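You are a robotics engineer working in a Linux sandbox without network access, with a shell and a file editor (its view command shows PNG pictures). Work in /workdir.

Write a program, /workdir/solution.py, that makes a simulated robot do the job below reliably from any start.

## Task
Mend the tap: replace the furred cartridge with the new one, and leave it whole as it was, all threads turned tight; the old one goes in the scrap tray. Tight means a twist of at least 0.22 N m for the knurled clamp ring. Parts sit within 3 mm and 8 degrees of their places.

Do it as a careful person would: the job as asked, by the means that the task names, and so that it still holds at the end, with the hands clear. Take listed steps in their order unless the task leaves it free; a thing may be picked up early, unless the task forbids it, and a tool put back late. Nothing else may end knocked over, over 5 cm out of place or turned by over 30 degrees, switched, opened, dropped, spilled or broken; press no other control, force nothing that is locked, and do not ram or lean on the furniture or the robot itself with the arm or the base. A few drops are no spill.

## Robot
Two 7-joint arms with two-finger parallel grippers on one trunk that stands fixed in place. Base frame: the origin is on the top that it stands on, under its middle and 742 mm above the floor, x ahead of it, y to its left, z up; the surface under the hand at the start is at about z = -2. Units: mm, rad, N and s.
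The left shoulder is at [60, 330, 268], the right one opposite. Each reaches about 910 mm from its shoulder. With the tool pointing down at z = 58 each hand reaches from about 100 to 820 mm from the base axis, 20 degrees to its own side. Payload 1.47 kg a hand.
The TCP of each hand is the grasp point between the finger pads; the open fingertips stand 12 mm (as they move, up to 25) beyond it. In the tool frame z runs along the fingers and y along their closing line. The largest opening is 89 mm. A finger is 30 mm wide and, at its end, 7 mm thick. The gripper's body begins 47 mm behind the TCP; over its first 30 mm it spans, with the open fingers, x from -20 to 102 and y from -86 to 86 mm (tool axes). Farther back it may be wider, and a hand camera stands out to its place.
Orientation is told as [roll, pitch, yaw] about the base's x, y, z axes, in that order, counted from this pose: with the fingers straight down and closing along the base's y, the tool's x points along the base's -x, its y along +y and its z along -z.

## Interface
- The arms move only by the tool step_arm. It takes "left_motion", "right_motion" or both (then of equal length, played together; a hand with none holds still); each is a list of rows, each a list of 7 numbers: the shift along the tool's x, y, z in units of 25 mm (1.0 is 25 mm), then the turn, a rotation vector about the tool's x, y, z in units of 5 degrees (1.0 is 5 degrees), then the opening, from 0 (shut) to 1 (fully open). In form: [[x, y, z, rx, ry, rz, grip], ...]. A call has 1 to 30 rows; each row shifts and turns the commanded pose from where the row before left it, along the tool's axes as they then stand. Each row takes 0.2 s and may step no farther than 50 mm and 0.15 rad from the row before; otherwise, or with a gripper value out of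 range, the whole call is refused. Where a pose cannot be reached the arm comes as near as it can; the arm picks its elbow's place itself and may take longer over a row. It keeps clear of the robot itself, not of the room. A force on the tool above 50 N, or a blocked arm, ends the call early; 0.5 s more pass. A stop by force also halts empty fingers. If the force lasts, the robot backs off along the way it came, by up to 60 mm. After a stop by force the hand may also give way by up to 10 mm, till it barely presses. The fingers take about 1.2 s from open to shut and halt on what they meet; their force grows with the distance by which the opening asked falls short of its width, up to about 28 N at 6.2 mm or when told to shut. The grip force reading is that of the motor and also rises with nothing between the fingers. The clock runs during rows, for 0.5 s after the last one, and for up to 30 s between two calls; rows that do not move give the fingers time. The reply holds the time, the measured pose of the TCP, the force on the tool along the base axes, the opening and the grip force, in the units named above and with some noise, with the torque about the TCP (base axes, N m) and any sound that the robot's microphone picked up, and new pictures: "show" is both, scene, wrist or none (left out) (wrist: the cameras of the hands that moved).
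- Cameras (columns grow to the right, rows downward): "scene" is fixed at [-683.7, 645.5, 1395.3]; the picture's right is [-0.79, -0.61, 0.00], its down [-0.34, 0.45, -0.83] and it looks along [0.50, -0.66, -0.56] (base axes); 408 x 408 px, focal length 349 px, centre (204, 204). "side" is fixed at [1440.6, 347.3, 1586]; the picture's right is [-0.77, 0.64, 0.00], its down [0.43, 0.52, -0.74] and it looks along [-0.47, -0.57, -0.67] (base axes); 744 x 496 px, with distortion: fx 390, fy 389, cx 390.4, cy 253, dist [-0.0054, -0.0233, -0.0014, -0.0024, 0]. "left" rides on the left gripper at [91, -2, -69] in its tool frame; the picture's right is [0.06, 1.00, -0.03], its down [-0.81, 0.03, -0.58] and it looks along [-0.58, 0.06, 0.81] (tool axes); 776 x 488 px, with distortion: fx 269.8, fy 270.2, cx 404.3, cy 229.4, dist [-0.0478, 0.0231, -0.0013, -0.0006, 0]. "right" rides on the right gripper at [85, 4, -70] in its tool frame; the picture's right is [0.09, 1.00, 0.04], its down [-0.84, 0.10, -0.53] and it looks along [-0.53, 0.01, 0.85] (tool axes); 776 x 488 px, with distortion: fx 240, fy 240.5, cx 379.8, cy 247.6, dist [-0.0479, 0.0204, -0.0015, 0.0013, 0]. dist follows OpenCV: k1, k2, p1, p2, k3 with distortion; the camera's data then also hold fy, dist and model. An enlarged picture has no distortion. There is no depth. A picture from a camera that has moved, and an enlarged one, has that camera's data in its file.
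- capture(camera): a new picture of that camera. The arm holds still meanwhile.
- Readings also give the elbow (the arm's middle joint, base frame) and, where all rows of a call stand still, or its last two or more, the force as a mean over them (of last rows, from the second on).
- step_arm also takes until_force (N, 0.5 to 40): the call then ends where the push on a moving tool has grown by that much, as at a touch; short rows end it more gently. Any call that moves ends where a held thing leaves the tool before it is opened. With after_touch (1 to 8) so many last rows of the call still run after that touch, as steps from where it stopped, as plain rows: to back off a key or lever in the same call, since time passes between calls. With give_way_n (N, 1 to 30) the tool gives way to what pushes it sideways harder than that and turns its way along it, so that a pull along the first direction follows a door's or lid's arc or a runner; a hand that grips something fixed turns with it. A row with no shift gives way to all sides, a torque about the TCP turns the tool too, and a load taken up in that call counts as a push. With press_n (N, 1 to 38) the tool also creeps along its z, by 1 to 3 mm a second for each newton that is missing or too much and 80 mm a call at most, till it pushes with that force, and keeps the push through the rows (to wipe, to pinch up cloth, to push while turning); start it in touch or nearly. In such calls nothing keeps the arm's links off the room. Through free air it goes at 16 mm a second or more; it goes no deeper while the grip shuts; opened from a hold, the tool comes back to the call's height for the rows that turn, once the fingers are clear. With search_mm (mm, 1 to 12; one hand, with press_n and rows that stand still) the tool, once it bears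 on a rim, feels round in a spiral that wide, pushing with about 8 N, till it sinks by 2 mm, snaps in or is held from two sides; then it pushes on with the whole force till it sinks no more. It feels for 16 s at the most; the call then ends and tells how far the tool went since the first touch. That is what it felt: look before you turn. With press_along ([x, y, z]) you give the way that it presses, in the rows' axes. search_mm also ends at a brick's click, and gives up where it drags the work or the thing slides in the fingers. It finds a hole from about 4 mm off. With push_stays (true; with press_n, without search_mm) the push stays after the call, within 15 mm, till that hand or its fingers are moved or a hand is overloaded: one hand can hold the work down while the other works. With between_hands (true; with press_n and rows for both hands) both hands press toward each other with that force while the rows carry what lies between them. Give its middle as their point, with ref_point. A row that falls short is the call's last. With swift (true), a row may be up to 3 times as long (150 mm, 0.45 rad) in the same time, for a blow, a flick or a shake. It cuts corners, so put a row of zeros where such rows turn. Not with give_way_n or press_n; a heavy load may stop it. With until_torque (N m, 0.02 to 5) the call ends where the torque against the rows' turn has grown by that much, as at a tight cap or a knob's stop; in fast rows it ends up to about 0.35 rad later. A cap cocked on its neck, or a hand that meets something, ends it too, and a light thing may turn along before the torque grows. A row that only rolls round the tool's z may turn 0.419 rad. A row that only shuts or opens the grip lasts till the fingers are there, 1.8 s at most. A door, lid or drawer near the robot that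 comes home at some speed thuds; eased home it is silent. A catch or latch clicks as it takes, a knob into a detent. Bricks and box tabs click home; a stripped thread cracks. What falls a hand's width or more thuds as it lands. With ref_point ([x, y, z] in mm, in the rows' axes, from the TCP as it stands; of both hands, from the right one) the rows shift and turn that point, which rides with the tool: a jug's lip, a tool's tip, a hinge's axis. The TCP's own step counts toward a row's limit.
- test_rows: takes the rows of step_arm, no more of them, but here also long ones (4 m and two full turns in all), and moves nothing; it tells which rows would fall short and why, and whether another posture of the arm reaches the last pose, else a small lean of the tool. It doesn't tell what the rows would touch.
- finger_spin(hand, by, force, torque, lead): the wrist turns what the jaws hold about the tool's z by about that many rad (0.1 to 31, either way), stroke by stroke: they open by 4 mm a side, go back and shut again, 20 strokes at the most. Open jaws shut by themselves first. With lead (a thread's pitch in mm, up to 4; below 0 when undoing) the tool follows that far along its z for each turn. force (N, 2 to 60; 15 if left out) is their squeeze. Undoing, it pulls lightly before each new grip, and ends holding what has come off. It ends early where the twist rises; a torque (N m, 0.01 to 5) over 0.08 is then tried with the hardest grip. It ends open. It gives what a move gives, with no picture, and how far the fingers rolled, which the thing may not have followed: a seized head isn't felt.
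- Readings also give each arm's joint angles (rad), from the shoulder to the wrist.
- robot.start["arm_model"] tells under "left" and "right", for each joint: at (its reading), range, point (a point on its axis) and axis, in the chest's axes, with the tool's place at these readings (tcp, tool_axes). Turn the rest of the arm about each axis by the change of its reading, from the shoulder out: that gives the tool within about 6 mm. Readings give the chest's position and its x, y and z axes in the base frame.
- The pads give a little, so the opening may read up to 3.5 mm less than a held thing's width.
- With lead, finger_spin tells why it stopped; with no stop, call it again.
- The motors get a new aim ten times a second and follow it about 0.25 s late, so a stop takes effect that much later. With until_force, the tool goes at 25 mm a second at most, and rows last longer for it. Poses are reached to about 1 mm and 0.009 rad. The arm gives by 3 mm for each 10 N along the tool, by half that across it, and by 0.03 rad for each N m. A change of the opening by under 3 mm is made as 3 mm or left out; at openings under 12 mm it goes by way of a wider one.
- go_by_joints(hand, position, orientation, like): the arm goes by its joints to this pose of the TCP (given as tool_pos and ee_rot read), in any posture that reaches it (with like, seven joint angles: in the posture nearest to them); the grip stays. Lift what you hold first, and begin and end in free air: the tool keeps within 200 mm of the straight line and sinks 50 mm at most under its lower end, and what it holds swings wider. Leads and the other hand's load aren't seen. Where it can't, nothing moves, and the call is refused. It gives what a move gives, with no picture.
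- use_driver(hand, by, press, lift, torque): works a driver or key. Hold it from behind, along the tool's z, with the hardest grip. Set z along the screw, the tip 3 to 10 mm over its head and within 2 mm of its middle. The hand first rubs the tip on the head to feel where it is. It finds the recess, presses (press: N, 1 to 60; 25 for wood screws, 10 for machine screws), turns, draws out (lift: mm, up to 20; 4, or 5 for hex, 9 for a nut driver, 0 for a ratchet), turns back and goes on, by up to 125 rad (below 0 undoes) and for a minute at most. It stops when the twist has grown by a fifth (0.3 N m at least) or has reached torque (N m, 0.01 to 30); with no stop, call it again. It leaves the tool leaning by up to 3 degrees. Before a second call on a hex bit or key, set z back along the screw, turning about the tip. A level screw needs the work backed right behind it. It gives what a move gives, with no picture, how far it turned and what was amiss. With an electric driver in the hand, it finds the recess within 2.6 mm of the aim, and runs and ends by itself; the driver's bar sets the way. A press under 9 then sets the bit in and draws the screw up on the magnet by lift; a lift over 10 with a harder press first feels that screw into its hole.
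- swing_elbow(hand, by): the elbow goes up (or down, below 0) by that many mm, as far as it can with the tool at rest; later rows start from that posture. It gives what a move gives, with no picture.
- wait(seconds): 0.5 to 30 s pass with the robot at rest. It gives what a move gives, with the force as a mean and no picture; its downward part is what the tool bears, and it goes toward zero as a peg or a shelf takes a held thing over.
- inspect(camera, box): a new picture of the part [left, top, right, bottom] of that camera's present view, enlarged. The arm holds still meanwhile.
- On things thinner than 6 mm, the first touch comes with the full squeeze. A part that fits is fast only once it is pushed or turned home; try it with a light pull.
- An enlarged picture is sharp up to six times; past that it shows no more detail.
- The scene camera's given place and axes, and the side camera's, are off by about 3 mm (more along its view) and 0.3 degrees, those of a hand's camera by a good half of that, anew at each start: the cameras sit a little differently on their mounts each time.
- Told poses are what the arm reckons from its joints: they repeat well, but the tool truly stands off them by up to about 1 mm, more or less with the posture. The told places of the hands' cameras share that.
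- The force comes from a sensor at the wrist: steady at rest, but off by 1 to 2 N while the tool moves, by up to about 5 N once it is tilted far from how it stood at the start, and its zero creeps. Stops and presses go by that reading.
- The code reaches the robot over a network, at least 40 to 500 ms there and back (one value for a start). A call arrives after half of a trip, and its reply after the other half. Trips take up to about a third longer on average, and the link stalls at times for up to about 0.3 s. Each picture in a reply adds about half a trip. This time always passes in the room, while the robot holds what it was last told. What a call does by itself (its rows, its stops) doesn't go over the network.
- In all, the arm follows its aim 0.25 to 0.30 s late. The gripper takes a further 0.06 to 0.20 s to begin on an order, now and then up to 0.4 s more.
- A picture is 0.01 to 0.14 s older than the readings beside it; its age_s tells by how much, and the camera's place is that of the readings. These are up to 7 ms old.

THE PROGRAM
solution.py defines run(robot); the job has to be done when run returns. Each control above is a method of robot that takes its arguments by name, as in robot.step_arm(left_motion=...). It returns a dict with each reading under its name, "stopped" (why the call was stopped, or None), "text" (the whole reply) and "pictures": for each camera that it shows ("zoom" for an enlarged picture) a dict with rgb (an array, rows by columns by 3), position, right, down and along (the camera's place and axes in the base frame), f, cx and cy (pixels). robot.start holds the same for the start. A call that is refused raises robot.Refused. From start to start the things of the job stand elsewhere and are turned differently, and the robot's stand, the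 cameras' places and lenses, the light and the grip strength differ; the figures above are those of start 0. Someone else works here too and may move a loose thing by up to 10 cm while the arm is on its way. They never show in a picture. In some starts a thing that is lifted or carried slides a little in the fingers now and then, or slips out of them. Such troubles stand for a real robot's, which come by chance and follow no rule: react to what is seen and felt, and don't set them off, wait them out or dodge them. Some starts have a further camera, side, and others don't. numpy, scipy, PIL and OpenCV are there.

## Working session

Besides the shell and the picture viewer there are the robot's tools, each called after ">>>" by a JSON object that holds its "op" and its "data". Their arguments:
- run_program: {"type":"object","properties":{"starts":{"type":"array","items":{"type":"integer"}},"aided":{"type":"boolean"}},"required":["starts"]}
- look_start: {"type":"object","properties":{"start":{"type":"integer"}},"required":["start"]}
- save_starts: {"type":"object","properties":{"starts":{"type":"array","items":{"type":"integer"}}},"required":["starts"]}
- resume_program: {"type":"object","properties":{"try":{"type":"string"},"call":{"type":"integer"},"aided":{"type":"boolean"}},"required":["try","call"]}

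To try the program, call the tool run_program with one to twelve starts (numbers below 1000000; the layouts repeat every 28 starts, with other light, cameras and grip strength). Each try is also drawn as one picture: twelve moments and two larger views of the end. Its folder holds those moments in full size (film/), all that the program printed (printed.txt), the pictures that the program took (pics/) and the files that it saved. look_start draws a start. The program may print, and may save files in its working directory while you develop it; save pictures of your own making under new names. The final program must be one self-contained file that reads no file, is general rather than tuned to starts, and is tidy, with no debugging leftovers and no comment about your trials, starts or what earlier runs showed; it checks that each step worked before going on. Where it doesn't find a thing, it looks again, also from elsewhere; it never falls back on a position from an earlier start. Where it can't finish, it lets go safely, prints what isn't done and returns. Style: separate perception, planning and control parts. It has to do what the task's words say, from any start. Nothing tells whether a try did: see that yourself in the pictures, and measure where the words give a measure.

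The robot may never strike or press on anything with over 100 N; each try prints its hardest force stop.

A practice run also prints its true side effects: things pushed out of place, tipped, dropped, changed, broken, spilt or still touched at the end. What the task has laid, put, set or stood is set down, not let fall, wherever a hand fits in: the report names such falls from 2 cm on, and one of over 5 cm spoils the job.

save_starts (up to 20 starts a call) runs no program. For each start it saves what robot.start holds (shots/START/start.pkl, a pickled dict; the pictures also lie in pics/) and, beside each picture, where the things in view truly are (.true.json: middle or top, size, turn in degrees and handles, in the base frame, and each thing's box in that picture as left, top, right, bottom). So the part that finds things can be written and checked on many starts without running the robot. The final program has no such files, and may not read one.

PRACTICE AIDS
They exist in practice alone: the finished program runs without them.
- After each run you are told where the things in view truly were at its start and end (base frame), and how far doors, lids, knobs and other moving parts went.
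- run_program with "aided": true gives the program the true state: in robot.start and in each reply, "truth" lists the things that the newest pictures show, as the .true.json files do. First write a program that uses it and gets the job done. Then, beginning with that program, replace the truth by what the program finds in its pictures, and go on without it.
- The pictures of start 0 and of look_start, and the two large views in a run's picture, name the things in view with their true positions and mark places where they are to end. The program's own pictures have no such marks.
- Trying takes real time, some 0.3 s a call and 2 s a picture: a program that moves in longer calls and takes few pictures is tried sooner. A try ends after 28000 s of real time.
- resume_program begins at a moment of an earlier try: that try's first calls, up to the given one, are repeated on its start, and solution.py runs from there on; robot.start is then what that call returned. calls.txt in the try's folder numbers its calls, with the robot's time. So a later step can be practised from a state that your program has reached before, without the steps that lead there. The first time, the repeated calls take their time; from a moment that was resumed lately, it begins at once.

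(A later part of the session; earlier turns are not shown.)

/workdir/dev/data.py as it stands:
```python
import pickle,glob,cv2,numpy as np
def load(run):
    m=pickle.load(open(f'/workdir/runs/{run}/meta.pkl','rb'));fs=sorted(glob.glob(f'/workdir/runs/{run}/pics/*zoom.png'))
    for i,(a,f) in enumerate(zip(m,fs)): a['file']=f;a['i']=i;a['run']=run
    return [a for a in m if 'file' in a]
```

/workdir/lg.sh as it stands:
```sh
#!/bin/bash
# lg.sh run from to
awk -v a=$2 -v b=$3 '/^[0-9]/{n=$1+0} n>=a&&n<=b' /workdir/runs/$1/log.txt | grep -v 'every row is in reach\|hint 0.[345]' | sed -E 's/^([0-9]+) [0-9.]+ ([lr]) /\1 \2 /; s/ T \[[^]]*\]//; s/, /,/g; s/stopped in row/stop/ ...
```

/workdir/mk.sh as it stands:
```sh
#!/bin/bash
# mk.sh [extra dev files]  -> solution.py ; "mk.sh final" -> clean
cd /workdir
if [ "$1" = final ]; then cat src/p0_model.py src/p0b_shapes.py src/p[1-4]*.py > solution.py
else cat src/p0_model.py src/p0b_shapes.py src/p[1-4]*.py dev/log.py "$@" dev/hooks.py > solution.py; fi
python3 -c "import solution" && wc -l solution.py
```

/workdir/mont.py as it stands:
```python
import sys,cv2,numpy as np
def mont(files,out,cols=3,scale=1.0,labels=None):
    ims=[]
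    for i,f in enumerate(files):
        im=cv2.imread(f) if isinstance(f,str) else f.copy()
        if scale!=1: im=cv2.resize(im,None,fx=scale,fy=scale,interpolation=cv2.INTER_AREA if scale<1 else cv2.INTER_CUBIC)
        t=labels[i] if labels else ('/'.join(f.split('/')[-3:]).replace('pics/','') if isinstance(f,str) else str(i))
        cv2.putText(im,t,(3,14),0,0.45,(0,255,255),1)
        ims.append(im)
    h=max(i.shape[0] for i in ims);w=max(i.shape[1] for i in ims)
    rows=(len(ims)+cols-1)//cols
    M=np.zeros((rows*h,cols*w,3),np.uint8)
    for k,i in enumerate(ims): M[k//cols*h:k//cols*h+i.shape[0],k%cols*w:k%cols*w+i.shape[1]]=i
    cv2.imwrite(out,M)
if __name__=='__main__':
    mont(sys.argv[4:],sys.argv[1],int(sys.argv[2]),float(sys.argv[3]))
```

```bash
cd /workdir && sed -n 300,561p src/p4_job.py; cat dev/t5.py dev/drops.py dev/hooks.py dev/log.py dev/sub.py
```

```text
                self.hand_over()
            self.park(min(hands, key=lambda hand: planner.grasps(part, places[0], [hand])[0].strain))
        raise Trouble(f"the {part.name} could not be stood up")

    def release(self):
        self.held = None
        self.arm.release()

    def set_down(self, place):
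        part, arm = self.held, self.arm
        self.see_held()
        tool = place @ self.hold.inverse()
        arm.go(tool.lifted(20), mm=15.0)
        if not arm.lower(tool.p[2] - 20, 3.5, mm=2.5):
            raise Trouble(f"the {part.name} found nothing to stand on")
        if arm.p[2] > tool.p[2] + 10:
            raise Trouble(f"something is in the way under the {part.name}")
        self.scene.loose[part] = Pose.upright(at_height(place.p, self.scene.floor(place.p)), place.yaw)
        if place.tilt > 0.1:
            self.astray.add(part)
        self.release()

    def park(self, next_hand=None):
        """Stands the held part on a free place of the table."""
        arm = self.arm
        place = Planner(self.scene).parking_place(self.held, self.hold, arm.hand, arm.p, next_hand or self.fitter)
        self.travel((place @ self.hold.inverse()).lifted(35), place @ self.hold.inverse())
        self.set_down(place)

    # ---- taking the tap apart

    def draw_off(self, part):
        """Takes the top part off the tap and keeps it in the hand; False if it is not on the tap."""
        scene, arm = self.scene, self.use(self.fitter)
        grasp = Planner(scene).grasps(part, scene.seat(part), [self.fitter], pitches=[0])[0]
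        if part is RING:
            grasp.tool = scene.grasp(part, self.sweep()[0] - scene.tap.yaw)
        for _ in range(3):
            axis = scene.tap.p
            self.travel((scene.seat(part) @ grasp.tool).lifted(70), scene.seat(part) @ grasp.tool, grasp.width + JAW_ROOM)
            pose = self.see_on_tap(part)
            if apart(axis, scene.tap.p) < 8:
                break
        if pose:
            self.close_on(part, pose, grasp)
            (self.unscrew if part is RING else self.pull)()
        else:
            self.lose(part)
        scene.fitted.remove(part)
        if pose:
            clear = scene.seat(OLD).p[2] + OLD.top * scene.scale * bool(scene.fitted) + 40 * (not scene.fitted)
            arm.nudge(max(clear + 8 - (arm.pose @ self.hold).p[2], 0) * UP, mm=6.0)
        return bool(pose)

    def pull(self):
        """Pulls the held part free. The tap is light: if it starts to come along, a brisk tug does it."""
        arm, seated = self.arm, self.arm.p[2]
        if self.held in (OLD, NEW):
            for _ in range(25):
                if arm.bear(3.0) > -2.5 and arm.p[2] > seated + 24:
                    return
                if arm.p[2] > seated + 40:
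                    break
        else:
            for _ in range(14):
                arm.bear(1.5)
                if arm.p[2] > seated + 3:
                    break
            for preload in (3.0, 4.5, None):
                if arm.force[2] > -6:
                    return
                if preload:
                    arm.nudge((seated + preload - arm.aim.p[2]) * UP, mm=2.0)
                    arm.nudge(18 * UP, mm=25.0)
        arm.nudge((seated - arm.aim.p[2]) * UP, mm=2.0)
        raise Trouble(f"the {self.held.name} did not come off")

    def new_grip_on_ring(self, axis, yaw):
        arm, width = self.arm, RING.width * self.scene.scale
        arm.set_jaws(width + 11)
        tool = Pose(axis, tool_axes(yaw))
        arm.go(tool)
        arm.settle(tool)
        if not arm.grip(width):
            raise Trouble("the jaws lost the ring")
        arm.bear(0)

    def unscrew(self):
        """Turns the ring anticlockwise, stroke by stroke, till a light pull lifts it."""
        arm, (low, high) = self.arm, self.sweep()
        for _ in range(math.ceil(36 / (high - low))):
            start = arm.p
            arm.nudge(THREAD_RISE * (high - low) * UP, (high - low) * UP, give_way_n=3)
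            arm.aim, end = arm.pose, arm.p
            if all(arm.bear(2.0) > -2.5 for _ in range(3)):
                self.hold = self.scene.grasp(RING).inverse()
                return
            arm.nudge(end - arm.aim.p)
            self.new_grip_on_ring(at_height((start + end) / 2, end[2]), low)
        raise Trouble("the ring did not come off")

    def take_off(self, part):
        if part in self.scene.fitted and self.draw_off(part):
            self.park()
        self.find(part)

    def scrap(self):
        """Draws the furred cartridge and stands it in the tray."""
        scene = self.scene
        if OLD in scene.fitted and self.draw_off(OLD) and self.tray_place()[0] > 1:
            self.park(min(SHOULDER, key=lambda hand: Planner(scene).grasps(OLD, scene.tray, [hand])[0].strain))
        if not self.held:
            if self.in_tray():
                return
            self.fetch(OLD, SHOULDER, Planner(scene).tray_places(), (0.0, 0.3, -0.3))
        for _ in range(4):
            place = self.tray_place()[1]
            self.travel((place @ self.hold.inverse()).lifted(110), place @ self.hold.inverse())
            if self.see_tray(self.look(scene.tray.p, 200)) < 10:
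                break
        self.set_down(self.tray_place()[1] if apart(self.tray_place()[1].p, place.p) < 10 else place)
        if not self.in_tray():
            raise Trouble("the furred cartridge is not in the tray")

    def tray_place(self):
        planner = Planner(self.scene)
        return min(((planner.strain(self.arm.hand, place @ self.hold.inverse(), OLD.width)
                     + apart(place.p, self.scene.tray.p) / 200, place) for place in planner.tray_places()),
                   key=lambda option: option[0])

    def see_tray(self, view):
        """Brings the tray's pose up to date; gives how far it has moved."""
        before, tray = self.scene.tray, find_tray([view], self.scene.top, self.scene.table)
        if not tray:
            raise Trouble("the tray is not where it stood")
        self.scene.tray = tray
        return apart(before.p, tray.p)

    def in_tray(self):
        middle = self.find(OLD).apply(OLD.top / 3 * UP)
        if apart(middle, self.scene.tray.p) < 180:
            self.see_tray(self.look_down(self.scene.tray.p, 250))
        return within(self.scene.tray, np.subtract(TRAY_SIZE, 30), middle)

    # ---- putting it together

    def put_on(self, part):
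        scene = self.scene
        if part in scene.fitted:
            self.take_off(part)
        seat = scene.seat(part)
        places = [seat @ Pose.upright(0 * UP, yaw) for yaw in ([0] if part.keyed else range(6))]
        self.fetch(part, [self.fitter], places, [0.0])
        seated = self.enter(part)
        scene.fitted.append(part)
        if part is RING:
            self.screw_on()
        else:
            self.push_on(seated)
        self.release()
        self.see_tap(unsure=part)
        gap = self.press_top(part, 4.0 if part is RING else 42.0) - scene.seat(part).p[2] - part.top * scene.scale
        if abs(gap) > (2.0 if "snap" in self.arm.heard or part in (NEW, RING) else 0.7):
            raise Trouble(f"the {part.name} stands {gap:.1f} mm off its seat")
        pose = self.see_on_tap(part)
        if not pose or part.keyed and abs(wrap(pose.yaw - scene.tap.yaw)) > math.radians(7):
            raise Trouble(f"the {part.name} does not sit straight")

    def enter(self, part):
        """Brings the held part over the tap and lowers it till it bears; gives the TCP's height when seated."""
        scene, arm = self.scene, self.arm
        low, high = self.sweep()

        def target():
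            seat = scene.seat(part)
            if not part.keyed:
                yaw = high if part is RING else (low + high) / 2
                seat = seat @ Pose.upright(0 * UP, yaw - lean_and_yaw((seat @ self.hold.inverse()).R)[1])
            return seat @ self.hold.inverse()

        clear = ((NEW.seat + NEW.top if scene.fitted else NECK_TOP) - part.seat) * scene.scale + 6
        planner = Planner(scene)
        beside = [target().lifted(clear + 30) @ Pose.upright((0, side, 0)) for side in (-55, 55)]
        self.travel(min(beside, key=lambda tool: planner.strain(arm.hand, tool.lifted(60), part.width)), target())
        arm.wait(0.5)
        self.see_held()
        self.see_tap()
        slide = scene.grasp(part).inverse().p - self.hold.p
        if np.linalg.norm(lean_and_yaw(target().R)[0]) > 0.2 or abs(slide[2]) > 6:
            raise Trouble(f"the {part.name} has slid in the fingers")
        arm.go(target().lifted(clear + 20), target().lifted(clear), mm=15.0)
        arm.settle(target().lifted(clear), within=0.35)
        seated = target().p[2]
        arm.lower(seated, 3.5)
        if arm.p[2] > seated + ENTERED[part] * scene.scale:
            arm.push(8, seated + ENTERED[part] * scene.scale)
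        if arm.p[2] > seated + ENTERED[part] * scene.scale:
            arm.feel_for_hole()
        if arm.p[2] > seated + ENTERED[part] * scene.scale:
            raise Trouble(f"the {part.name} did not go on")
        return seated

    def push_on(self, seated):
        """Pushes the held part down; the cartridge is turned to and fro if its lug misses the notch."""
        arm = self.arm
        arm.push(27 if self.held is NEW else 12, seated - 1.5)
        for angle in (0.06, -0.12, 0.18, -0.24) if self.held is NEW else ():
            if arm.p[2] > seated + 2.5:
                arm.nudge(spin=angle * UP)
                arm.push(27, seated - 1.5)
        arm.relax()

    def screw_on(self):
        """Turns the ring clockwise under a light push, stroke by stroke, till it is tight."""
        arm, (low, high) = self.arm, self.sweep()
        axis = self.scene.seat(RING).p
        for _ in range(math.ceil(42 / (high - low))):
            start = arm.p
            stopped = arm.nudge(spin=(low - high) * UP, pivot=axis, until_torque=0.15, press_n=4, give_way_n=3)
            arm.aim, end = arm.pose, arm.p
            for _ in range(16 * bool(stopped)):
                arm.nudge(spin=-0.022 * UP)
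                if arm.twist > TIGHT:
                    return
            self.new_grip_on_ring(at_height((start + end) / 2, end[2]), high)
            axis = None
        raise Trouble("the ring did not get tight")

    def press_top(self, part, force):
        """Presses on a part on the tap with the fingertips; gives the height of its top."""
        scene, arm = self.scene, self.arm
        width = 28.0 * scene.scale if part in (RING, DOME) else 0.0
        tool = self.over_tap(part.seat + part.top, arm.yaw).lifted(fingertip(width))
        arm.go(Pose(at_height(tool.p, max(arm.p[2], tool.p[2] + 35)), tool.R))
        arm.set_jaws(width)
        arm.go(tool.lifted(15), mm=10.0)
        arm.settle(tool.lifted(15))
        arm.lower(tool.p[2] - 10, 3.0, mm=2.0)
        arm.push(force, tool.p[2] - 10)
        top, felt = arm.p[2] - fingertip(arm.width), arm.force[2] > 2
        arm.go(tool.lifted(8), tool.lifted(55), mm=20.0)
        if not felt:
            raise Trouble(f"the {part.name} was not felt")
        return top


def run(robot):
    job = Job(robot)
    steps = job.steps()
    try:
        while steps:
            job.attempt(steps[0][1])
            del steps[0]
    except (Trouble, robot.Refused) as trouble:
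        print(f"Stopped: {trouble}. Not done: " + "; ".join(name for name, _ in steps) + ".")
        with contextlib.suppress(Trouble, robot.Refused):
            job.let_go()
    else:
        print("The tap is mended.")
    with contextlib.suppress(Trouble, robot.Refused):
        if job.arm:
            job.arm.rest()
exec(open('/workdir/dev/vis.py').read())
from lay import layout
import time
for n in range(28):
    T=dict(truth=layout(n));s=T['truth']['mixer tap']['size'][0]/250;tap=truepose(T,'tap',s);new=truepose(T,'new',s);Y=T['truth']['scrap tray top']
    top=(PLAN[...,0]>0)&(PLAN[...,0]<540)&(PLAN[...,1]>-520)&(PLAN[...,1]<700)
    sc=Scene(top,tap,s,Pose.upright(Y['top'],math.radians(Y['yaw'])),new.p,[OLD,RING,DOME,LEVER],{NEW:new},[])
    t=time.time();p=Planner(sc);t1=time.time()-t;h=p.fitter();sw=p.sweep(h)
    g=p.grasps(NEW,new,[h],[sc.seat(NEW)],[0])[0];g2=p.grasps(NEW,new,SHOULDER)[0]
    tr=min(p.strain(h,q@sc.grasp(OLD),23) for q in p.tray_places())
    out=[]
    for part in(LEVER,DOME,RING):
        sc.fitted.remove(part);p=Planner(sc);q=p.parking_place(part,sc.grasp(part).inverse(),h,tap.p,h);sc.loose[part]=q;out.append('(%d,%d)%.1f'%(*q.p[:2],p.strain(h,q@sc.grasp(part),part.width)))
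    print(n,h,'sweep %.2f %.1f'%(sw[0],sw[2]-sw[1]),'lev %.2f'%p.grasps(LEVER,sc.seat(LEVER),[h],pitches=[0])[0].strain,'new %.2f (%s %.2f)'%(g.strain,g2.hand,g2.strain),'tray %.2f'%tr,*out,'%.2f %.1f'%(t1,time.time()-t))

def dev_run(robot,rate=0.35):
    """Development only: lets parts fall on the way, to practise picking them up."""
    rng=np.random.default_rng(int(abs(robot.start['left_tool_pos'][0]*10+robot.start['pictures']['left']['f']*1000))+SEED)
    send=Arm.send;done=set()
    def sloppy(self,rows,**o):
        job=JOB[0]
        if job and job.held and self.held_width and len(rows)>9 and not o and robot.tag.split()[0] in('park','enter','scrap') and job.held not in done and rng.random()<rate:
            done.add(job.held);k=int(rng.integers(0,len(rows)-7));w=self.held_width;self.held_width=None
            send(self,rows[:k]+[r[:6]+[0.9] for r in rows[k:k+6]]);print('LET FALL',job.held.name)
            self.held_width=w;self.opening=0.0;self.aim=self.pose
            return send(self,self.rest_rows(3))
        return send(self,rows,**o)
    Arm.send=sloppy
    _run(robot)
SEED=1

_run=run
def run(robot):
    import time,traceback,pickle,builtins
    t0=time.time();spy=Spy(robot);G=globals();J=G['JOB']=[None]
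    NM={LEVER:'tap lever',DOME:'tap dome',RING:'knurled clamp ring',OLD:'furred cartridge',NEW:'new cartridge',None:'mixer tap'}
    def say(*a): builtins.print(f'[{spy.n}]',*[str(x).replace('Trying again: ','').split('. Not done')[0] for x in a]);spy.note('PRINT',*a)
    G['print']=lambda *a,**k: builtins.print(*a,**k) if k else say(*a)
    def err(part,pose):
        t=spy.seen.get(NM[part]);s=J[0].scene.scale
        if pose is None: return 'None'+(f" true {t['centre']} tilt {t['tilt']}" if t else '')
        if not t: return f'at {pose.p.round(1).tolist()} yaw {math.degrees(pose.yaw):.1f} t {math.degrees(pose.tilt):.1f}'
        c={LEVER:(39.3,0,16.95),DOME:(0,0,14.5),RING:(0,0,7.5),None:(67.1,0,82.65)}.get(part,(0,-1.35,33.65))
        e=(pose.apply(np.array(c)*s)-t['centre']).round(1).tolist()
        return f"err {e} yaw {math.degrees(wrap(pose.yaw-math.radians(t['yaw'])))*(part is None or part.keyed):.1f} t {math.degrees(pose.tilt):.1f}/{t['tilt']}"
    last=[0]
    def spied(name):
        f=G[name]
        def g(*a,**k):
            r=f(*a,**k);last[0]=r.score
            if name=='search_any_way_up' and len(a[3])==1 and r.score>0.36: spy.note('  hint %.2f'%r.score,err(a[0],r.pose))
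            return r
        G[name]=g
    for n in('best_of','search_any_way_up'): spied(n)
    def hook(name):
        f=getattr(Job,name)
        def g(self,*a,**k):
            J[0]=self;part=next((x for x in a if isinstance(x,Part)),None);old=spy.tag;spy.tag=name+' '+((part or self.held).name if part or self.held else '')
            if not name.startswith('see_'): spy.note('>',spy.tag,*[f'{x.hand} {x.strain:.2f} w{x.width:.0f} pitch {math.degrees(math.pi-x.tool.tilt):.0f}' for x in a if isinstance(x,Grasp)])
            if name in('hunt','see_fallen'):
                sc=self.scene;pickle.dump(dict(part=part.name,pic=len(spy.meta),spot=a[1:],tap=(sc.tap.p,sc.tap.R),scale=sc.scale,tray=(sc.tray.p,sc.tray.R),stand=sc.stand,fitted=[p.name for p in sc.fitted],loose={p.name:(q.p,q.R) for p,q in sc.loose.items()}),open('states.pkl','ab'))
            try: r=f(self,*a,**k)
            except Trouble:
                spy.note('!',spy.tag,'%.2f'%last[0]);raise
            finally: tag=spy.tag+' %.2f'%last[0];spy.tag=old
            sc=self.scene
            if name in('see_tap','measure_tap','survey'): spy.note('<',tag,err(None,sc.tap),'s %.3f'%sc.scale)
            if name=='measure_tap':
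                c=self.arm.correction;spy.note('corr',c.p.round(2),(Rotation.from_matrix(c.R).as_rotvec()*1e3).round(1),self.fitter,'s %.3f'%sc.scale,'z %.1f'%sc.table)
                pickle.dump(dict(hand=self.fitter,p=c.p,R=c.R,s=sc.scale,z=sc.table,top=sc.top),open('cal.pkl','wb'))
            if name in('see_on_tap','see_loose','see_fallen'): spy.note('<',tag,err(part,r))
            if name=='hunt': say('found',part.name,'tilt %.0f z %.0f'%(math.degrees(r.tilt),r.p[2]-sc.table))
            if name=='see_held': spy.note('<',tag,err(self.held,self.arm.pose@self.hold),'hold',(self.hold.p-sc.grasp(self.held).inverse().p).round(1))
            if name=='close_on': spy.note('<',tag,err(part,a[1]))
            if name=='press_top': spy.note('<',tag,'gap %.1f'%(r-sc.seat(part).p[2]-part.top*sc.scale),self.arm.heard)
            if name=='screw_on': spy.note('<',tag,'twist %.2f'%self.arm.twist)
            if name=='enter': spy.note('<',tag,'over seat %.1f'%(self.arm.p[2]-r),self.arm.force.round(1))
            return r
        setattr(Job,name,g)
    for n in 'survey measure_tap see_tap see_on_tap see_held see_loose see_fallen see_tray hunt close_on pick fetch set_down park draw_off pull unscrew scrap in_tray enter push_on screw_on press_top let_go hand_over'.split():
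        if hasattr(Job,n): hook(n)
    try: (G.get('dev_run') or _run)(spy)
    except Exception: say(traceback.format_exc()[-700:])
    say('real',int(time.time()-t0),'cpu',int(time.process_time()))

class Spy:
    """Development only: logs calls, keeps camera data and truth."""
    def __init__(s,robot):
        import pickle
        s.r=robot;s.start=robot.start;s.Refused=robot.Refused;s.n=0;s.meta=[];s.tag='';s.read=dict(robot.start);s.truth={};s.f=open('log.txt','w')
        s.take(robot.start);s.t0=__import__('time').time()
    def take(s,r):
        s.seen={}
        for t in r.get('truth',[]) or []:
            s.seen[t['name']+(' top' if 'top' in t else '')]=t
        s.truth.update(s.seen)
    def note(s,*a):
        print('#',*a,file=s.f,flush=True)
    def __getattr__(s,name):
        def call(**k):
            import pickle
            r=getattr(s.r,name)(**k);s.n+=1
            if name=='inspect':
                s.take(r);h=k['camera'];p=r['pictures']['zoom']
                s.meta.append(dict(n=s.n,tag=s.tag,hand=h,pos=s.read.get(h+'_tool_pos'),rot=s.read.get(h+'_ee_rot'),width=s.read.get(h+'_width'),truth=s.seen,cam={a:b for a,b in p.items() if a!='rgb'}))
                pickle.dump(s.meta,open('meta.pkl','wb'))
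                print(s.n,'PIC',len(s.meta)-1,h,s.tag,'rt',int(__import__('time').time()-s.t0),file=s.f,flush=True)
            elif name=='test_rows':
                print(s.n,'test',r['text'][:160],file=s.f,flush=True)
            elif 'clock' in r:
                s.read.update(r)
                h=k.get('hand') or ('left' if 'left_motion' in k else 'right')
                o={a:b for a,b in k.items() if not a.endswith('motion') and a!='hand'}
                ex=[l for l in r['text'].split('\n') if not l.startswith(('left_','right_','clock','chest')) and 'joints allow' not in l and 'so far' not in l]
                if 'leant' in r['text']: print('LEANT',s.n,ex)
                e=np.degrees(r[h+'_ee_rot']).round(1).tolist()
                print(s.n,r['clock'],h[0],name if name!='step_arm' else len(k[h+'_motion']),r[h+'_tool_pos'],e,'F',r[h+'_ft_force'],'T',r[h+'_torque'],'w',r[h+'_width'],r[h+'_gripper_force'],'el',int(r[h+'_elbow'][2]),o or '',' | '.join(ex)[:300],file=s.f,flush=True)
            return r
        return call
def sub(f,a,b):
    f='/workdir/src/'+{'0':'p0_model.py','s':'p0b_shapes.py','1':'p1_vision.py','2':'p2_plan.py','3':'p3_control.py','4':'p4_job.py'}[f] if len(f)==1 else f
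    s=open(f).read();assert s.count(a)==1,(f,a,s.count(a));open(f,'w').write(s.replace(a,b))
def cut(f,a,b,new):
    f='/workdir/src/'+{'0':'p0_model.py','s':'p0b_shapes.py','1':'p1_vision.py','2':'p2_plan.py','3':'p3_control.py','4':'p4_job.py'}[f]
    s=open(f).read();i=s.index(a);j=s.index(b,i) if b else len(s);open(f,'w').write(s[:i]+new+s[j:])
```

```bash
cd /workdir && ./mk.sh dev/drops.py && cd dev && timeout 550 python3 t5.py
```

```text
1803 solution.py
0 right sweep 0.03 2.8 lev 0.02 new 0.51 (left 0.47) tray 0.16 (341,-5)0.0 (362,121)0.0 (425,-362)0.2 0.08 1.7
1 right sweep 0.03 2.8 lev 0.02 new 0.49 (left 0.48) tray 0.39 (341,-5)0.0 (362,142)0.0 (194,-47)0.0 0.06 1.6
2 left sweep 0.03 2.8 lev 0.00 new 2.23 (left 0.63) tray 0.00 (320,163)0.0 (362,394)0.0 (404,58)0.0 0.06 1.6
3 left sweep 0.03 2.8 lev 0.01 new 0.53 (right 0.50) tray 0.00 (341,100)0.0 (383,-89)0.0 (194,100)0.1 0.06 1.6
4 left sweep 0.03 2.8 lev 0.02 new 0.51 (right 0.47) tray 2.11 (194,-26)0.0 (383,58)0.0 (383,247)0.0 0.06 1.6
5 left sweep 0.03 2.8 lev 0.03 new 0.51 (left 0.47) tray 0.00 (362,142)0.1 (362,-89)0.0 (404,37)0.0 0.06 1.7
6 left sweep 0.03 2.8 lev 0.03 new 0.57 (right 0.51) tray 0.00 (341,-5)0.0 (299,415)0.0 (362,-152)0.0 0.06 1.7
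7 right sweep 0.03 2.8 lev 0.02 new 0.76 (right 0.51) tray 0.41 (278,37)0.0 (362,142)0.0 (383,-5)0.0 0.06 1.7
8 left sweep 0.03 2.8 lev 0.03 new 0.53 (right 0.48) tray 0.73 (215,16)0.0 (362,58)0.0 (383,247)0.0 0.06 1.7
9 right sweep 0.03 2.8 lev 0.02 new 0.49 (right 0.47) tray 0.07 (194,-110)0.0 (383,58)0.0 (362,163)0.0 0.06 1.6
10 right sweep 0.08 2.8 lev 0.03 new 0.56 (left 0.47) tray 0.00 (320,-341)0.0 (362,-5)0.0 (383,-236)0.0 0.06 1.6
11 right sweep 0.03 2.8 lev 0.02 new 0.53 (left 0.48) tray 0.00 (362,-68)0.0 (383,58)0.0 (215,-131)0.0 0.06 1.6
12 left sweep 0.03 2.8 lev 0.00 new 0.60 (right 0.56) tray 0.12 (320,37)0.0 (236,142)0.0 (173,-131)0.0 0.06 1.6
13 right sweep 0.03 2.8 lev 0.01 new 0.50 (left 0.47) tray 0.02 (383,37)0.0 (152,-89)0.0 (383,142)0.0 0.06 1.7
14 left sweep 0.03 2.8 lev 0.01 new 0.50 (left 0.47) tray 0.00 (299,205)0.0 (362,100)0.0 (383,289)0.0 0.06 1.7
15 left sweep 0.03 2.8 lev 0.01 new 0.56 (right 0.52) tray 2.07 (341,79)0.0 (362,289)0.0 (362,478)0.0 0.06 1.7
16 left sweep 0.03 2.8 lev 0.01 new 1.17 (left 0.64) tray 0.00 (257,58)0.0 (362,142)0.0 (383,37)0.0 0.06 1.7
17 right sweep 0.03 2.8 lev 0.03 new 0.48 (left 0.47) tray 0.00 (362,16)0.0 (383,142)0.0 (131,-110)0.1 0.06 1.6
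18 left sweep 0.03 2.8 lev 0.01 new 0.51 (left 0.47) tray 0.05 (299,-68)0.0 (299,415)0.0 (299,-194)0.0 0.06 1.7
19 right sweep 0.03 2.8 lev 0.01 new 0.60 (left 0.47) tray 0.03 (320,-152)0.0 (383,-26)0.0 (383,121)0.0 0.06 1.6
20 right sweep 0.03 2.8 lev 0.02 new 0.52 (left 0.48) tray 0.03 (341,37)0.0 (362,163)0.0 (425,-131)0.6 0.06 1.7
21 right sweep 0.03 2.8 lev 0.02 new 0.50 (left 0.48) tray 0.01 (341,16)0.0 (341,163)0.0 (425,-194)0.2 0.06 1.6
22 left sweep 0.03 2.8 lev 0.00 new 4.71 (left 0.63) tray 0.01 (341,37)0.0 (257,121)0.0 (320,247)0.0 0.06 1.6
23 right sweep 0.03 2.8 lev 0.02 new 0.53 (left 0.47) tray 0.00 (383,79)0.0 (152,-89)0.0 (278,-404)0.5 0.06 1.7
24 left sweep 0.03 2.8 lev 0.01 new 0.50 (right 0.47) tray 0.00 (362,37)0.0 (383,-131)0.0 (173,79)0.0 0.06 1.7
25 right sweep 0.03 2.8 lev 0.02 new 0.48 (right 0.47) tray 0.00 (383,16)0.0 (173,-26)0.0 (383,142)0.0 0.06 1.6
26 left sweep 0.03 2.8 lev 0.01 new 4.07 (left 0.66) tray 0.11 (278,121)0.0 (362,37)0.0 (362,310)0.0 0.06 1.6
27 right sweep 0.03 2.8 lev 0.01 new 1.08 (right 0.63) tray 0.64 (320,-68)0.0 (362,-194)0.0 (404,16)0.0 0.06 1.6
```

```bash
cd /workdir && ./mk.sh
```

```text
1787 solution.py
```

>>> {"op": "run_program", "data": {"starts": [15,17,19,20,21,23,24,25,26,27], "aided": true}}

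```text
start 15: the program ran to its end; ended at 1309 s after 602 calls; force stops 0; side effects: none; picture: runs/023_start15/film.png
truly, at the start (base frame, mm): mixer tap middle [270.0, -177.0, 88.0], turned -82.0 degrees; new cartridge middle [192.0, 167.0, 46.0], turned 42.0 degrees; tap dome middle [260.0, -103.0, 181.0], turned -82.0 degrees; tap lever middle [266.0, -146.0, 220.0], turned -82.0 degrees; scrap tray top [199.0, 339.0, -1.0], turned -108.0 degrees; tap leaflet middle [590.0, -108.0, 128.0], turned -89.0 degrees; cartridge stand middle [192.0, 169.0, 6.0], turned -78.0 degrees
truly, at the end (base frame, mm): mixer tap middle [271.0, -177.0, 88.0], turned -82.0 degrees; new cartridge middle [258.0, -103.0, 180.0], turned -82.0 degrees; tap dome middle [260.0, -103.0, 181.0], turned -114.0 degrees; tap lever middle [266.0, -146.0, 220.0], turned -82.0 degrees; scrap tray top [199.0, 339.0, -1.0], turned -108.0 degrees
[31] not all things were seen
[63] not all things were seen
[95] not all things were seen
[127] not all things were seen
[601] The tap is mended.
[602] real 1482 cpu 264

start 17: the program ran to its end; ended at 776 s after 467 calls; force stops 0; side effects: none; picture: runs/023_start17/film.png
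truly, at the start (base frame, mm): mixer tap middle [322.0, -232.0, 85.0], turned -73.0 degrees; new cartridge middle [204.0, 10.0, 46.0], turned -6.0 degrees; tap dome middle [302.0, -165.0, 172.0], turned -73.0 degrees; tap lever middle [314.0, -205.0, 208.0], turned -73.0 degrees; scrap tray top [228.0, 214.0, 3.0], turned -109.0 degrees
truly, at the end (base frame, mm): mixer tap middle [321.0, -232.0, 85.0], turned -73.0 degrees; new cartridge middle [299.0, -165.0, 171.0], turned -71.0 degrees; tap dome middle [300.0, -165.0, 172.0], turned -66.0 degrees; tap lever middle [312.0, -204.0, 208.0], turned -73.0 degrees; furred cartridge middle [220.0, 206.0, 38.0], turned -108.0 degrees; scrap tray top [228.0, 214.0, 3.0], turned -109.0 degrees
[466] The tap is mended.
[467] real 900 cpu 52

start 19: the program ran to its end; ended at 1022 s after 500 calls; force stops 0; side effects: none; picture: runs/023_start19/film.png
truly, at the start (base frame, mm): mixer tap middle [312.0, -367.0, 81.0], turned -24.0 degrees; new cartridge middle [227.0, 50.0, 43.0], turned -105.0 degrees; tap dome middle [251.0, -340.0, 165.0], turned -24.0 degrees; tap lever middle [287.0, -356.0, 199.0], turned -24.0 degrees; scrap tray top [198.0, 224.0, 2.0], turned -55.0 degrees; cartridge stand middle [228.0, 50.0, 7.0], turned -93.0 degrees; tap leaflet middle [647.0, -253.0, 130.0], turned -88.0 degrees
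truly, at the end (base frame, mm): mixer tap middle [312.0, -367.0, 81.0], turned -24.0 degrees; new cartridge middle [250.0, -341.0, 163.0], turned -24.0 degrees; tap dome middle [250.0, -339.0, 165.0], turned -84.0 degrees; tap lever middle [286.0, -356.0, 199.0], turned -25.0 degrees; furred cartridge middle [212.0, 208.0, 36.0], turned -57.0 degrees; scrap tray top [198.0, 224.0, 2.0], turned -55.0 degrees
[438] the part left the fingers
[449] found lever tilt 18 z 6
[499] The tap is mended.
[500] real 1100 cpu 66

start 20: the program ran to its end; ended at 828 s after 454 calls; force stops 0; side effects: none; picture: runs/023_start20/film.png
truly, at the start (base frame, mm): mixer tap middle [270.0, -219.0, 80.0], turned -80.0 degrees; new cartridge middle [162.0, 36.0, 39.0], turned 73.0 degrees; tap dome middle [257.0, -148.0, 170.0], turned -80.0 degrees; tap lever middle [264.0, -189.0, 207.0], turned -80.0 degrees; scrap tray top [182.0, 183.0, -5.0], turned -100.0 degrees
truly, at the end (base frame, mm): mixer tap middle [270.0, -219.0, 80.0], turned -80.0 degrees; new cartridge middle [255.0, -148.0, 168.0], turned -79.0 degrees; tap dome middle [257.0, -147.0, 170.0], turned -71.0 degrees; tap lever middle [265.0, -189.0, 207.0], turned -80.0 degrees; furred cartridge middle [182.0, 177.0, 31.0], turned -162.0 degrees; scrap tray top [182.0, 183.0, -5.0], turned -100.0 degrees
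[453] The tap is mended.
[454] real 931 cpu 47

start 21: the program ran to its end; ended at 763 s after 462 calls; force stops 0; side effects: none; picture: runs/023_start21/film.png
truly, at the start (base frame, mm): mixer tap middle [242.0, -225.0, 76.0], turned -83.0 degrees; new cartridge middle [166.0, 22.0, 38.0], turned -128.0 degrees; tap dome middle [235.0, -156.0, 162.0], turned -83.0 degrees; tap lever middle [239.0, -196.0, 197.0], turned -83.0 degrees; scrap tray top [164.0, 163.0, -4.0], turned -86.0 degrees
truly, at the end (base frame, mm): mixer tap middle [241.0, -225.0, 76.0], turned -83.0 degrees; new cartridge middle [231.0, -157.0, 161.0], turned -85.0 degrees; tap dome middle [233.0, -156.0, 162.0], turned -70.0 degrees; tap lever middle [238.0, -196.0, 197.0], turned -83.0 degrees; furred cartridge middle [164.0, 160.0, 30.0], turned -154.0 degrees; scrap tray top [164.0, 163.0, -4.0], turned -86.0 degrees
[461] The tap is mended.
[462] real 881 cpu 47

start 23: the program ran to its end; ended at 894 s after 504 calls; force stops 0; side effects: none; picture: runs/023_start23/film.png
truly, at the start (base frame, mm): mixer tap middle [318.0, -191.0, 80.0], turned -97.0 degrees; new cartridge middle [222.0, 67.0, 42.0], turned 14.0 degrees; tap dome middle [326.0, -122.0, 167.0], turned -97.0 degrees; tap lever middle [321.0, -162.0, 203.0], turned -97.0 degrees; scrap tray top [249.0, 228.0, -1.0], turned -69.0 degrees; cartridge stand middle [222.0, 68.0, 5.0], turned -95.0 degrees; tap leaflet middle [649.0, -215.0, 127.0], turned -83.0 degrees
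truly, at the end (base frame, mm): mixer tap middle [318.0, -191.0, 80.0], turned -97.0 degrees; new cartridge middle [324.0, -121.0, 166.0], turned -97.0 degrees; tap dome middle [326.0, -122.0, 167.0], turned -71.0 degrees; tap lever middle [321.0, -162.0, 203.0], turned -97.0 degrees; scrap tray top [249.0, 228.0, -1.0], turned -69.0 degrees
[374] the dome has moved
[388] found dome tilt 0 z 2
[503] The tap is mended.
[504] real 988 cpu 70

start 24: the program ran to its end; ended at 870 s after 463 calls; force stops 0; side effects: none; picture: runs/023_start24/film.png
truly, at the start (base frame, mm): mixer tap middle [185.0, -143.0, 77.0], turned -95.0 degrees; new cartridge middle [288.0, 192.0, 40.0], turned -100.0 degrees; tap dome middle [190.0, -76.0, 162.0], turned -95.0 degrees; tap lever middle [187.0, -115.0, 196.0], turned -95.0 degrees; scrap tray top [333.0, 360.0, -2.0], turned -101.0 degrees; cartridge stand middle [289.0, 191.0, 4.0], turned -72.0 degrees; scrap tray middle [333.0, 360.0, 11.0], turned -101.0 degrees
truly, at the end (base frame, mm): mixer tap middle [185.0, -142.0, 77.0], turned -95.0 degrees; new cartridge middle [189.0, -75.0, 160.0], turned -99.0 degrees; tap dome middle [190.0, -75.0, 162.0], turned -127.0 degrees; tap lever middle [187.0, -115.0, 196.0], turned -95.0 degrees; furred cartridge middle [333.0, 357.0, 32.0], turned -13.0 degrees; scrap tray top [333.0, 360.0, -2.0], turned -101.0 degrees
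[462] The tap is mended.
[463] real 978 cpu 47

start 25: the program ran to its end; ended at 1038 s after 564 calls; force stops 0; side effects: none; picture: runs/023_start25/film.png
truly, at the start (base frame, mm): mixer tap middle [298.0, -211.0, 70.0], turned -73.0 degrees; new cartridge middle [235.0, 96.0, 34.0], turned -11.0 degrees; tap dome middle [279.0, -150.0, 151.0], turned -73.0 degrees; tap lever middle [290.0, -186.0, 184.0], turned -73.0 degrees; scrap tray top [261.0, 274.0, -5.0], turned -98.0 degrees; tap leaflet middle [638.0, -264.0, 123.0], turned -92.0 degrees; cartridge stand middle [235.0, 97.0, 0.0], turned -67.0 degrees
truly, at the end (base frame, mm): mixer tap middle [298.0, -211.0, 70.0], turned -73.0 degrees; new cartridge middle [277.0, -149.0, 150.0], turned -72.0 degrees; tap dome middle [279.0, -149.0, 151.0], turned -58.0 degrees; tap lever middle [399.0, -73.0, 2.0], turned -120.0 degrees; scrap tray top [261.0, 274.0, -5.0], turned -98.0 degrees
[448] the part left the fingers
[459] found lever tilt 175 z 23
[470] the jaws did not get the lever
[485] the jaws did not get the lever
[500] the jaws did not get the lever
[514] the jaws did not get the lever
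[529] the jaws did not get the lever
[544] the jaws did not get the lever
[561] Stopped: the jaws did not get the lever
[564] real 1102 cpu 70

start 26: the program ran to its end; ended at 900 s after 467 calls; force stops 0; side effects: none; picture: runs/023_start26/film.png
truly, at the start (base frame, mm): mixer tap middle [222.0, -79.0, 73.0], turned -35.0 degrees; new cartridge middle [188.0, 267.0, 36.0], turned 76.0 degrees; tap dome middle [168.0, -42.0, 154.0], turned -35.0 degrees; tap lever middle [199.0, -64.0, 188.0], turned -35.0 degrees; scrap tray top [199.0, 447.0, -4.0], turned -123.0 degrees; cartridge stand middle [187.0, 267.0, 1.0], turned -111.0 degrees; tap leaflet middle [640.0, 28.0, 124.0], turned -86.0 degrees; scrap tray middle [199.0, 447.0, 10.0], turned -123.0 degrees
truly, at the end (base frame, mm): mixer tap middle [222.0, -80.0, 73.0], turned -35.0 degrees; new cartridge middle [167.0, -44.0, 153.0], turned -35.0 degrees; tap dome middle [168.0, -43.0, 154.0], turned -12.0 degrees; tap lever middle [199.0, -65.0, 188.0], turned -34.0 degrees; furred cartridge middle [222.0, 460.0, 29.0], turned 89.0 degrees; scrap tray top [199.0, 447.0, -4.0], turned -123.0 degrees
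[466] The tap is mended.
[467] real 993 cpu 50

start 27: the program ran to its end; ended at 394 s after 233 calls; force stops 0; side effects: none; picture: runs/023_start27/film.png
truly, at the start (base frame, mm): mixer tap middle [260.0, 179.0, 72.0], turned 85.0 degrees; new cartridge middle [195.0, -197.0, 36.0], turned 85.0 degrees; tap dome middle [255.0, 114.0, 154.0], turned 85.0 degrees; tap lever middle [258.0, 152.0, 187.0], turned 85.0 degrees; scrap tray top [233.0, -338.0, -4.0], turned 78.0 degrees; cartridge stand middle [193.0, -197.0, 1.0], turned 79.0 degrees
truly, at the end (base frame, mm): mixer tap middle [259.0, 179.0, 72.0], turned 85.0 degrees; new cartridge middle [195.0, -197.0, 36.0], turned 85.0 degrees; knurled clamp ring middle [424.0, 16.0, -1.0], turned 52.0 degrees; tap dome middle [319.0, 436.0, 6.0], turned 135.0 degrees; tap lever middle [281.0, -68.0, 8.0], turned -180.0 degrees; furred cartridge middle [261.0, -305.0, 28.0], turned 106.0 degrees; scrap tray top [233.0, -338.0, -4.0], turned 78.0 degrees; scrap tray middle [233.0, -338.0, 9.0], turned 78.0 degrees; cartridge stand middle [193.0, -197.0, 1.0], turned 79.0 degrees
[202] the arm does not reach a pose
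[206] the arm does not reach a pose
[210] the arm does not reach a pose
[214] the arm does not reach a pose
[218] the arm does not reach a pose
[222] the arm does not reach a pose
[226] the arm does not reach a pose
[230] Stopped: the arm does not reach a pose
[233] real 433 cpu 32
```

```bash
cd /workdir && ./lg.sh 023_start27 190 207 260; echo; ./lg.sh 023_start25 458 473 200
```

```text
190 l 3 [255.8,111.9,207.8] [0.0,0.2,131.4] F [-1.0,0.9,-0.4] w 22.4 27.8 el 524  
191 l 6 [254.6,112.6,221.5] [0.0,0.0,131.4] F [0.7,0.7,-1.1] w 22.4 27.7 el 523  
193 l 27 [260.5,-304.9,168.7] [-0.3,0.3,152.2] F [0.7,0.3,-1.4] w 22.4 28.3 el 430  
194 PIC 23 left scrap  rt 402
# > set_down furred cartridge
195 PIC 24 left see_held furred cartridge rt 406
# < see_held furred cartridge 0.72 err [-1.1,-0.2,-0.4] yaw 0.2 t 2.1/2 hold [-2.5  0.1  0.3]
196 l 6 [259.3,-305.1,80.0] [0.5,2.0,155.4] F [0.6,-0.2,-0.6] w 22.4 27.8 el 415  
197 l 19 [259.5,-305.1,56.4] [0.5,1.9,155.5] F [0.6,0.2,-0.1] w 22.4 27.5 el 405 {'until_force': 3.5} stop 12 (left hand): ; the commanded pose now lies on the row's line,as far along as the tool got
198 l 3 [259.5,-305.1,56.4] [0.5,1.9,155.5] F [0.8,0.3,-0.6] w 44.0 0.0 el 405  
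199 l 3 [259.2,-304.5,106.4] [0.5,1.9,155.4] F [0.5,0.0,-1.1] w 44.0 0.0 el 424  
# > in_tray 
200 l 30 [258.0,-304.1,310.6] [0.2,2.2,155.7] F [0.5,0.0,-0.8] w 88.8 0.0 el 404  left hand out of reach,approached as far as the arm can: row 6 (row 6: the arm is stretched; short by 10.0 mm and 0.0 rad)
201 l 1 [279.4,-296.8,312.6] [0.4,2.2,157.5] F [0.8,-0.1,-1.0] w 88.8 0.0 el 394  left hand out of reach,approached as far as the arm can: row 1 (row 1: the arm is stretched; short by 17.0 mm and 0.017 rad)
202 test right hand would fall short: row 4,5,6 (row 4: the arm would meet the other arm; short by 23.0 mm and 0.07 rad; no clear posture reaches the last pose from he
# ! see_loose furred cartridge 0.72
# ! in_tray  0.72
# ! scrap  0.72
# PRINT Trying again: the arm does not reach a pose
# > let_go 
203 r 3 [330.7,-659.7,428.6] [-0.1,-0.1,129.7] F [-0.1,0.5,0.2] w 88.8 0.1 el 564  
204 r 1 [330.7,-659.7,428.6] [-0.1,-0.1,129.7] F [-0.1,0.4,0.4] w 88.8 0.1 el 564  
205 r 2 [329.9,-660.2,429.6] [-0.1,-0.1,129.2] F [-0.2,0.2,-0.2] w 88.8 0.1 el 564  
# > scrap 
# > in_tray 
206 test right hand would fall short: row 4,5,6 (row 4: the arm would meet the other arm; short by 43.0 mm and 0.157 rad; no clear posture reaches the last pose from h
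# ! see_loose furred cartridge 0.72
# ! in_tray  0.72
# ! scrap  0.72
# PRINT Trying again: the arm does not reach a pose
# > let_go 
207 r 3 [329.9,-660.1,429.5] [-0.1,-0.1,129.2] F [-0.4,0.3,0.0] w 88.8 0.0 el 564  

458 r 6 [509.7,34.6,301.0] [-0.1,0.1,-140.9] F [0.4,-0.1,-0.2] w 88.8 0.1 el 522  
459 PIC 53 right see_fallen lever rt 976
# < see_fallen lever 0.78 err [0.6,-0.5,-1.1] yaw 162.8 t 174.8/175
# PRINT found lever tilt 175 z 23
# > pick lever left 0.87 w40 pitch 180
460 r 20 [328.7,-660.9,428.4] [-0.2,-0.3,129.1] F [0.6,0.2,-0.2] w 88.8 0.0 el 564  
462 l 30 [421.7,-35.6,82.8] [0.1,-0.1,128.2] F [0.1,-0.7,-0.1] w 62.0 0.0 el 524  
463 r wait [329.3,-660.5,428.5] [-0.2,-0.2,129.2] F [0.7,0.2,-0.2] w 88.8 0.0 el 565 {'seconds': 0.5} 
464 PIC 54 left pick lever rt 992
465 r wait [329.3,-660.5,428.5] [-0.2,-0.2,129.2] F [0.6,0.2,-0.2] w 88.8 0.0 el 565 {'seconds': 0.5} 
466 PIC 55 left pick lever rt 994
# > close_on lever left 0.87 w40 pitch 180
467 l 3 [421.0,-38.0,83.2] [4.3,1.7,128.3] F [-0.4,-0.7,-0.3] w 62.0 0.0 el 524  
468 l 3 [421.8,-37.5,83.3] [4.8,1.7,128.3] F [-0.2,-0.7,-0.5] w 62.0 0.1 el 525  
469 l 13 [419.2,-40.7,31.2] [4.8,1.6,128.3] F [-0.2,-0.3,-0.5] w 62.0 0.1 el 506 {'until_force': 7} 
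470 l 3 [419.2,-40.8,31.3] [4.8,1.6,128.3] F [-0.2,-0.1,-0.2] w 37.6 28.0 el 506  
# ! close_on lever 0.86
# ! pick lever 0.86
# ! fetch lever 0.86
# PRINT Trying again: the jaws did not get the lever
# > let_go 
471 l 3 [419.2,-40.7,31.3] [4.8,1.6,128.3] F [-0.1,-0.1,-0.5] w 60.0 0.1 el 506  
472 l 3 [421.8,-38.0,81.2] [4.8,1.7,128.3] F [-0.2,-0.6,-0.7] w 60.0 0.1 el 524  
# > fetch lever
```

```bash
cd /workdir && cat dev/vis.py pics.py; grep -n PIC runs/023_start15/log.txt | head -70 | awk '{print $1,$3,$4}' | tr '\n' ';'; grep '^#' runs/023_start15/log.txt | head -20
```

```text
import sys,pickle,glob,cv2,numpy as np,math,json
sys.path[:0]=['/workdir','/workdir/dev']
from data import load
from mont import mont
for f in sorted(glob.glob('/workdir/src/p[012]*.py')): exec(compile(open(f).read(),f,'exec'))
def ortho(R):
    u,_,v=np.linalg.svd(R);return u@v
def mkview(a,corr=None,cover=True):
    c=a['cam'];pic=dict(c,rgb=cv2.imread(a['file'])[:,:,::-1])
    cam=Pose(np.array(c['position']),ortho(np.c_[c['right'],c['down'],c['along']]))
    r=a['rot'];tool=Pose(np.array(a['pos']),tool_axes(r[2],r[1],r[0]))
    return View(pic,cam@corr if corr else cam,tool,[(finger_shape(a['width']),tool)] if cover else [])
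def draw(view,items,k=1,box=None):
    im=cv2.resize(view.rgb[:,:,::-1].copy(),None,fx=k,fy=k,interpolation=cv2.INTER_CUBIC)
    for (shape,pose),col in zip(items,[(0,255,0),(255,0,255),(0,0,255),(255,255,0)]*9):
        for p in view.contour(shape,pose)[1]:
            q=np.rint((p+.5)*k-.5).astype(int);im[q[1]:q[1]+2,q[0]:q[0]+2]=col
    return im
N=dict(lever='tap lever',dome='tap dome',ring='knurled clamp ring',old='furred cartridge',new='new cartridge',tap='mixer tap')
def truepose(a,n,s):
    t=a['truth'].get(N[n])
    if t is None: return None
    y=math.radians(t['yaw']);c=np.array(t['centre'],float);c[2]=t['foot_top_z'][0]
    if n=='lever': c-=39.3*s*heading(y)
    if n=='tap': c-=67.1*s*heading(y)
    if n in('old','new'): c+=1.35*s*heading(y+math.pi/2)
    return Pose.upright(c,y)
def runscale(m):
    t=[a['truth']['mixer tap'] for a in m if 'mixer tap' in a['truth']][0]
    return t['size'][0]/250,t['foot_top_z'][0]
PARTS={p.name:p for p in(OLD,NEW,RING,DOME,LEVER)}
def records(run,f='drops.pkl'):
    import os
    if not os.path.exists(f'/workdir/runs/{run}/{f}'): return
    m=load(run);cal=pickle.load(open(f'/workdir/runs/{run}/cal.pkl','rb'));fh=open(f'/workdir/runs/{run}/{f}','rb')
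    while True:
        try: d=pickle.load(fh)
        except EOFError: return
        sc=Scene(cal['top'],Pose(*d['tap']),d['scale'],Pose(*d['tray']),d['stand'],[PARTS[n] for n in d['fitted']],{PARTS[n]:Pose(*q) for n,q in d['loose'].items()},[])
        part=PARTS[d['part']]
        def view(i,sc=sc,part=part):
            v=mkview(m[i],Pose(cal['p'],cal['R']) if m[i]['hand']==cal['hand'] else None);v.cover+=sc.bodies(part);v.meta=m[i];return v
        yield d,sc,part,view
import sys;sys.path.insert(0,'/workdir/dev')
from data import load
from mont import mont
fs=[];lab=[]
for a in sys.argv[3:]:
    r,ns=a.split(':');r=r.replace('_','_start');m=load(r)
    for n in ns.split(','): fs.append(m[int(n)]['file']);lab.append(r+' '+n)
mont(fs,'/workdir/m.png',int(sys.argv[1]),float(sys.argv[2]),lab)
7:6 0 left;9:8 1 left;11:10 2 left;14:13 3 right;16:15 4 right;18:17 5 right;21:20 6 left;23:22 7 left;25:24 8 left;28:27 9 right;30:29 10 right;32:31 11 right;43:38 12 left;45:40 13 left;47:42 14 left;50:45 15 right;52:47 16 right;54:49 17 right;57:52 18 left;59:54 19 left;61:56 20 left;64:59 21 right;66:61 22 right;68:63 23 right;79:70 24 left;81:72 25 left;83:74 26 left;86:77 27 right;88:79 28 right;90:81 29 right;93:84 30 left;95:86 31 left;97:88 32 left;100:91 33 right;102:93 34 right;104:95 35 right;115:102 36 left;117:104 37 left;119:106 38 left;122:109 39 right;124:111 40 right;126:113 41 right;129:116 42 left;131:118 43 left;133:120 44 left;136:123 45 right;138:125 46 right;140:127 47 right;151:134 48 left;153:136 49 left;155:138 50 left;158:141 51 right;160:143 52 right;162:145 53 right;168:149 54 left;172:152 55 left;176:155 56 left;180:158 57 left;184:161 58 left;188:164 59 left;192:167 60 left;210:179 61 left;231:193 62 left;239:200 63 left;244:203 64 left;266:218 65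 left;274:225 66 left;279:228 67 left;342:284 68 left;350:291 69 left;# > survey 
# ! survey  0.32
# PRINT Trying again: not all things were seen
# > let_go 
# > survey 
# ! survey  0.30
# PRINT Trying again: not all things were seen
# > let_go 
# > survey 
# ! survey  0.30
# PRINT Trying again: not all things were seen
# > let_go 
# > survey 
# ! survey  0.31
# PRINT Trying again: not all things were seen
# > let_go 
# > survey 
# < survey  0.60 err [-1.1, -2.0, 0.8] yaw -0.1 t 0.0/0 s 1.118
# > measure_tap 
# < see_tap  0.74 err [-2.0, -0.4, 1.0] yaw 0.4 t 0.2/0 s 1.118
```

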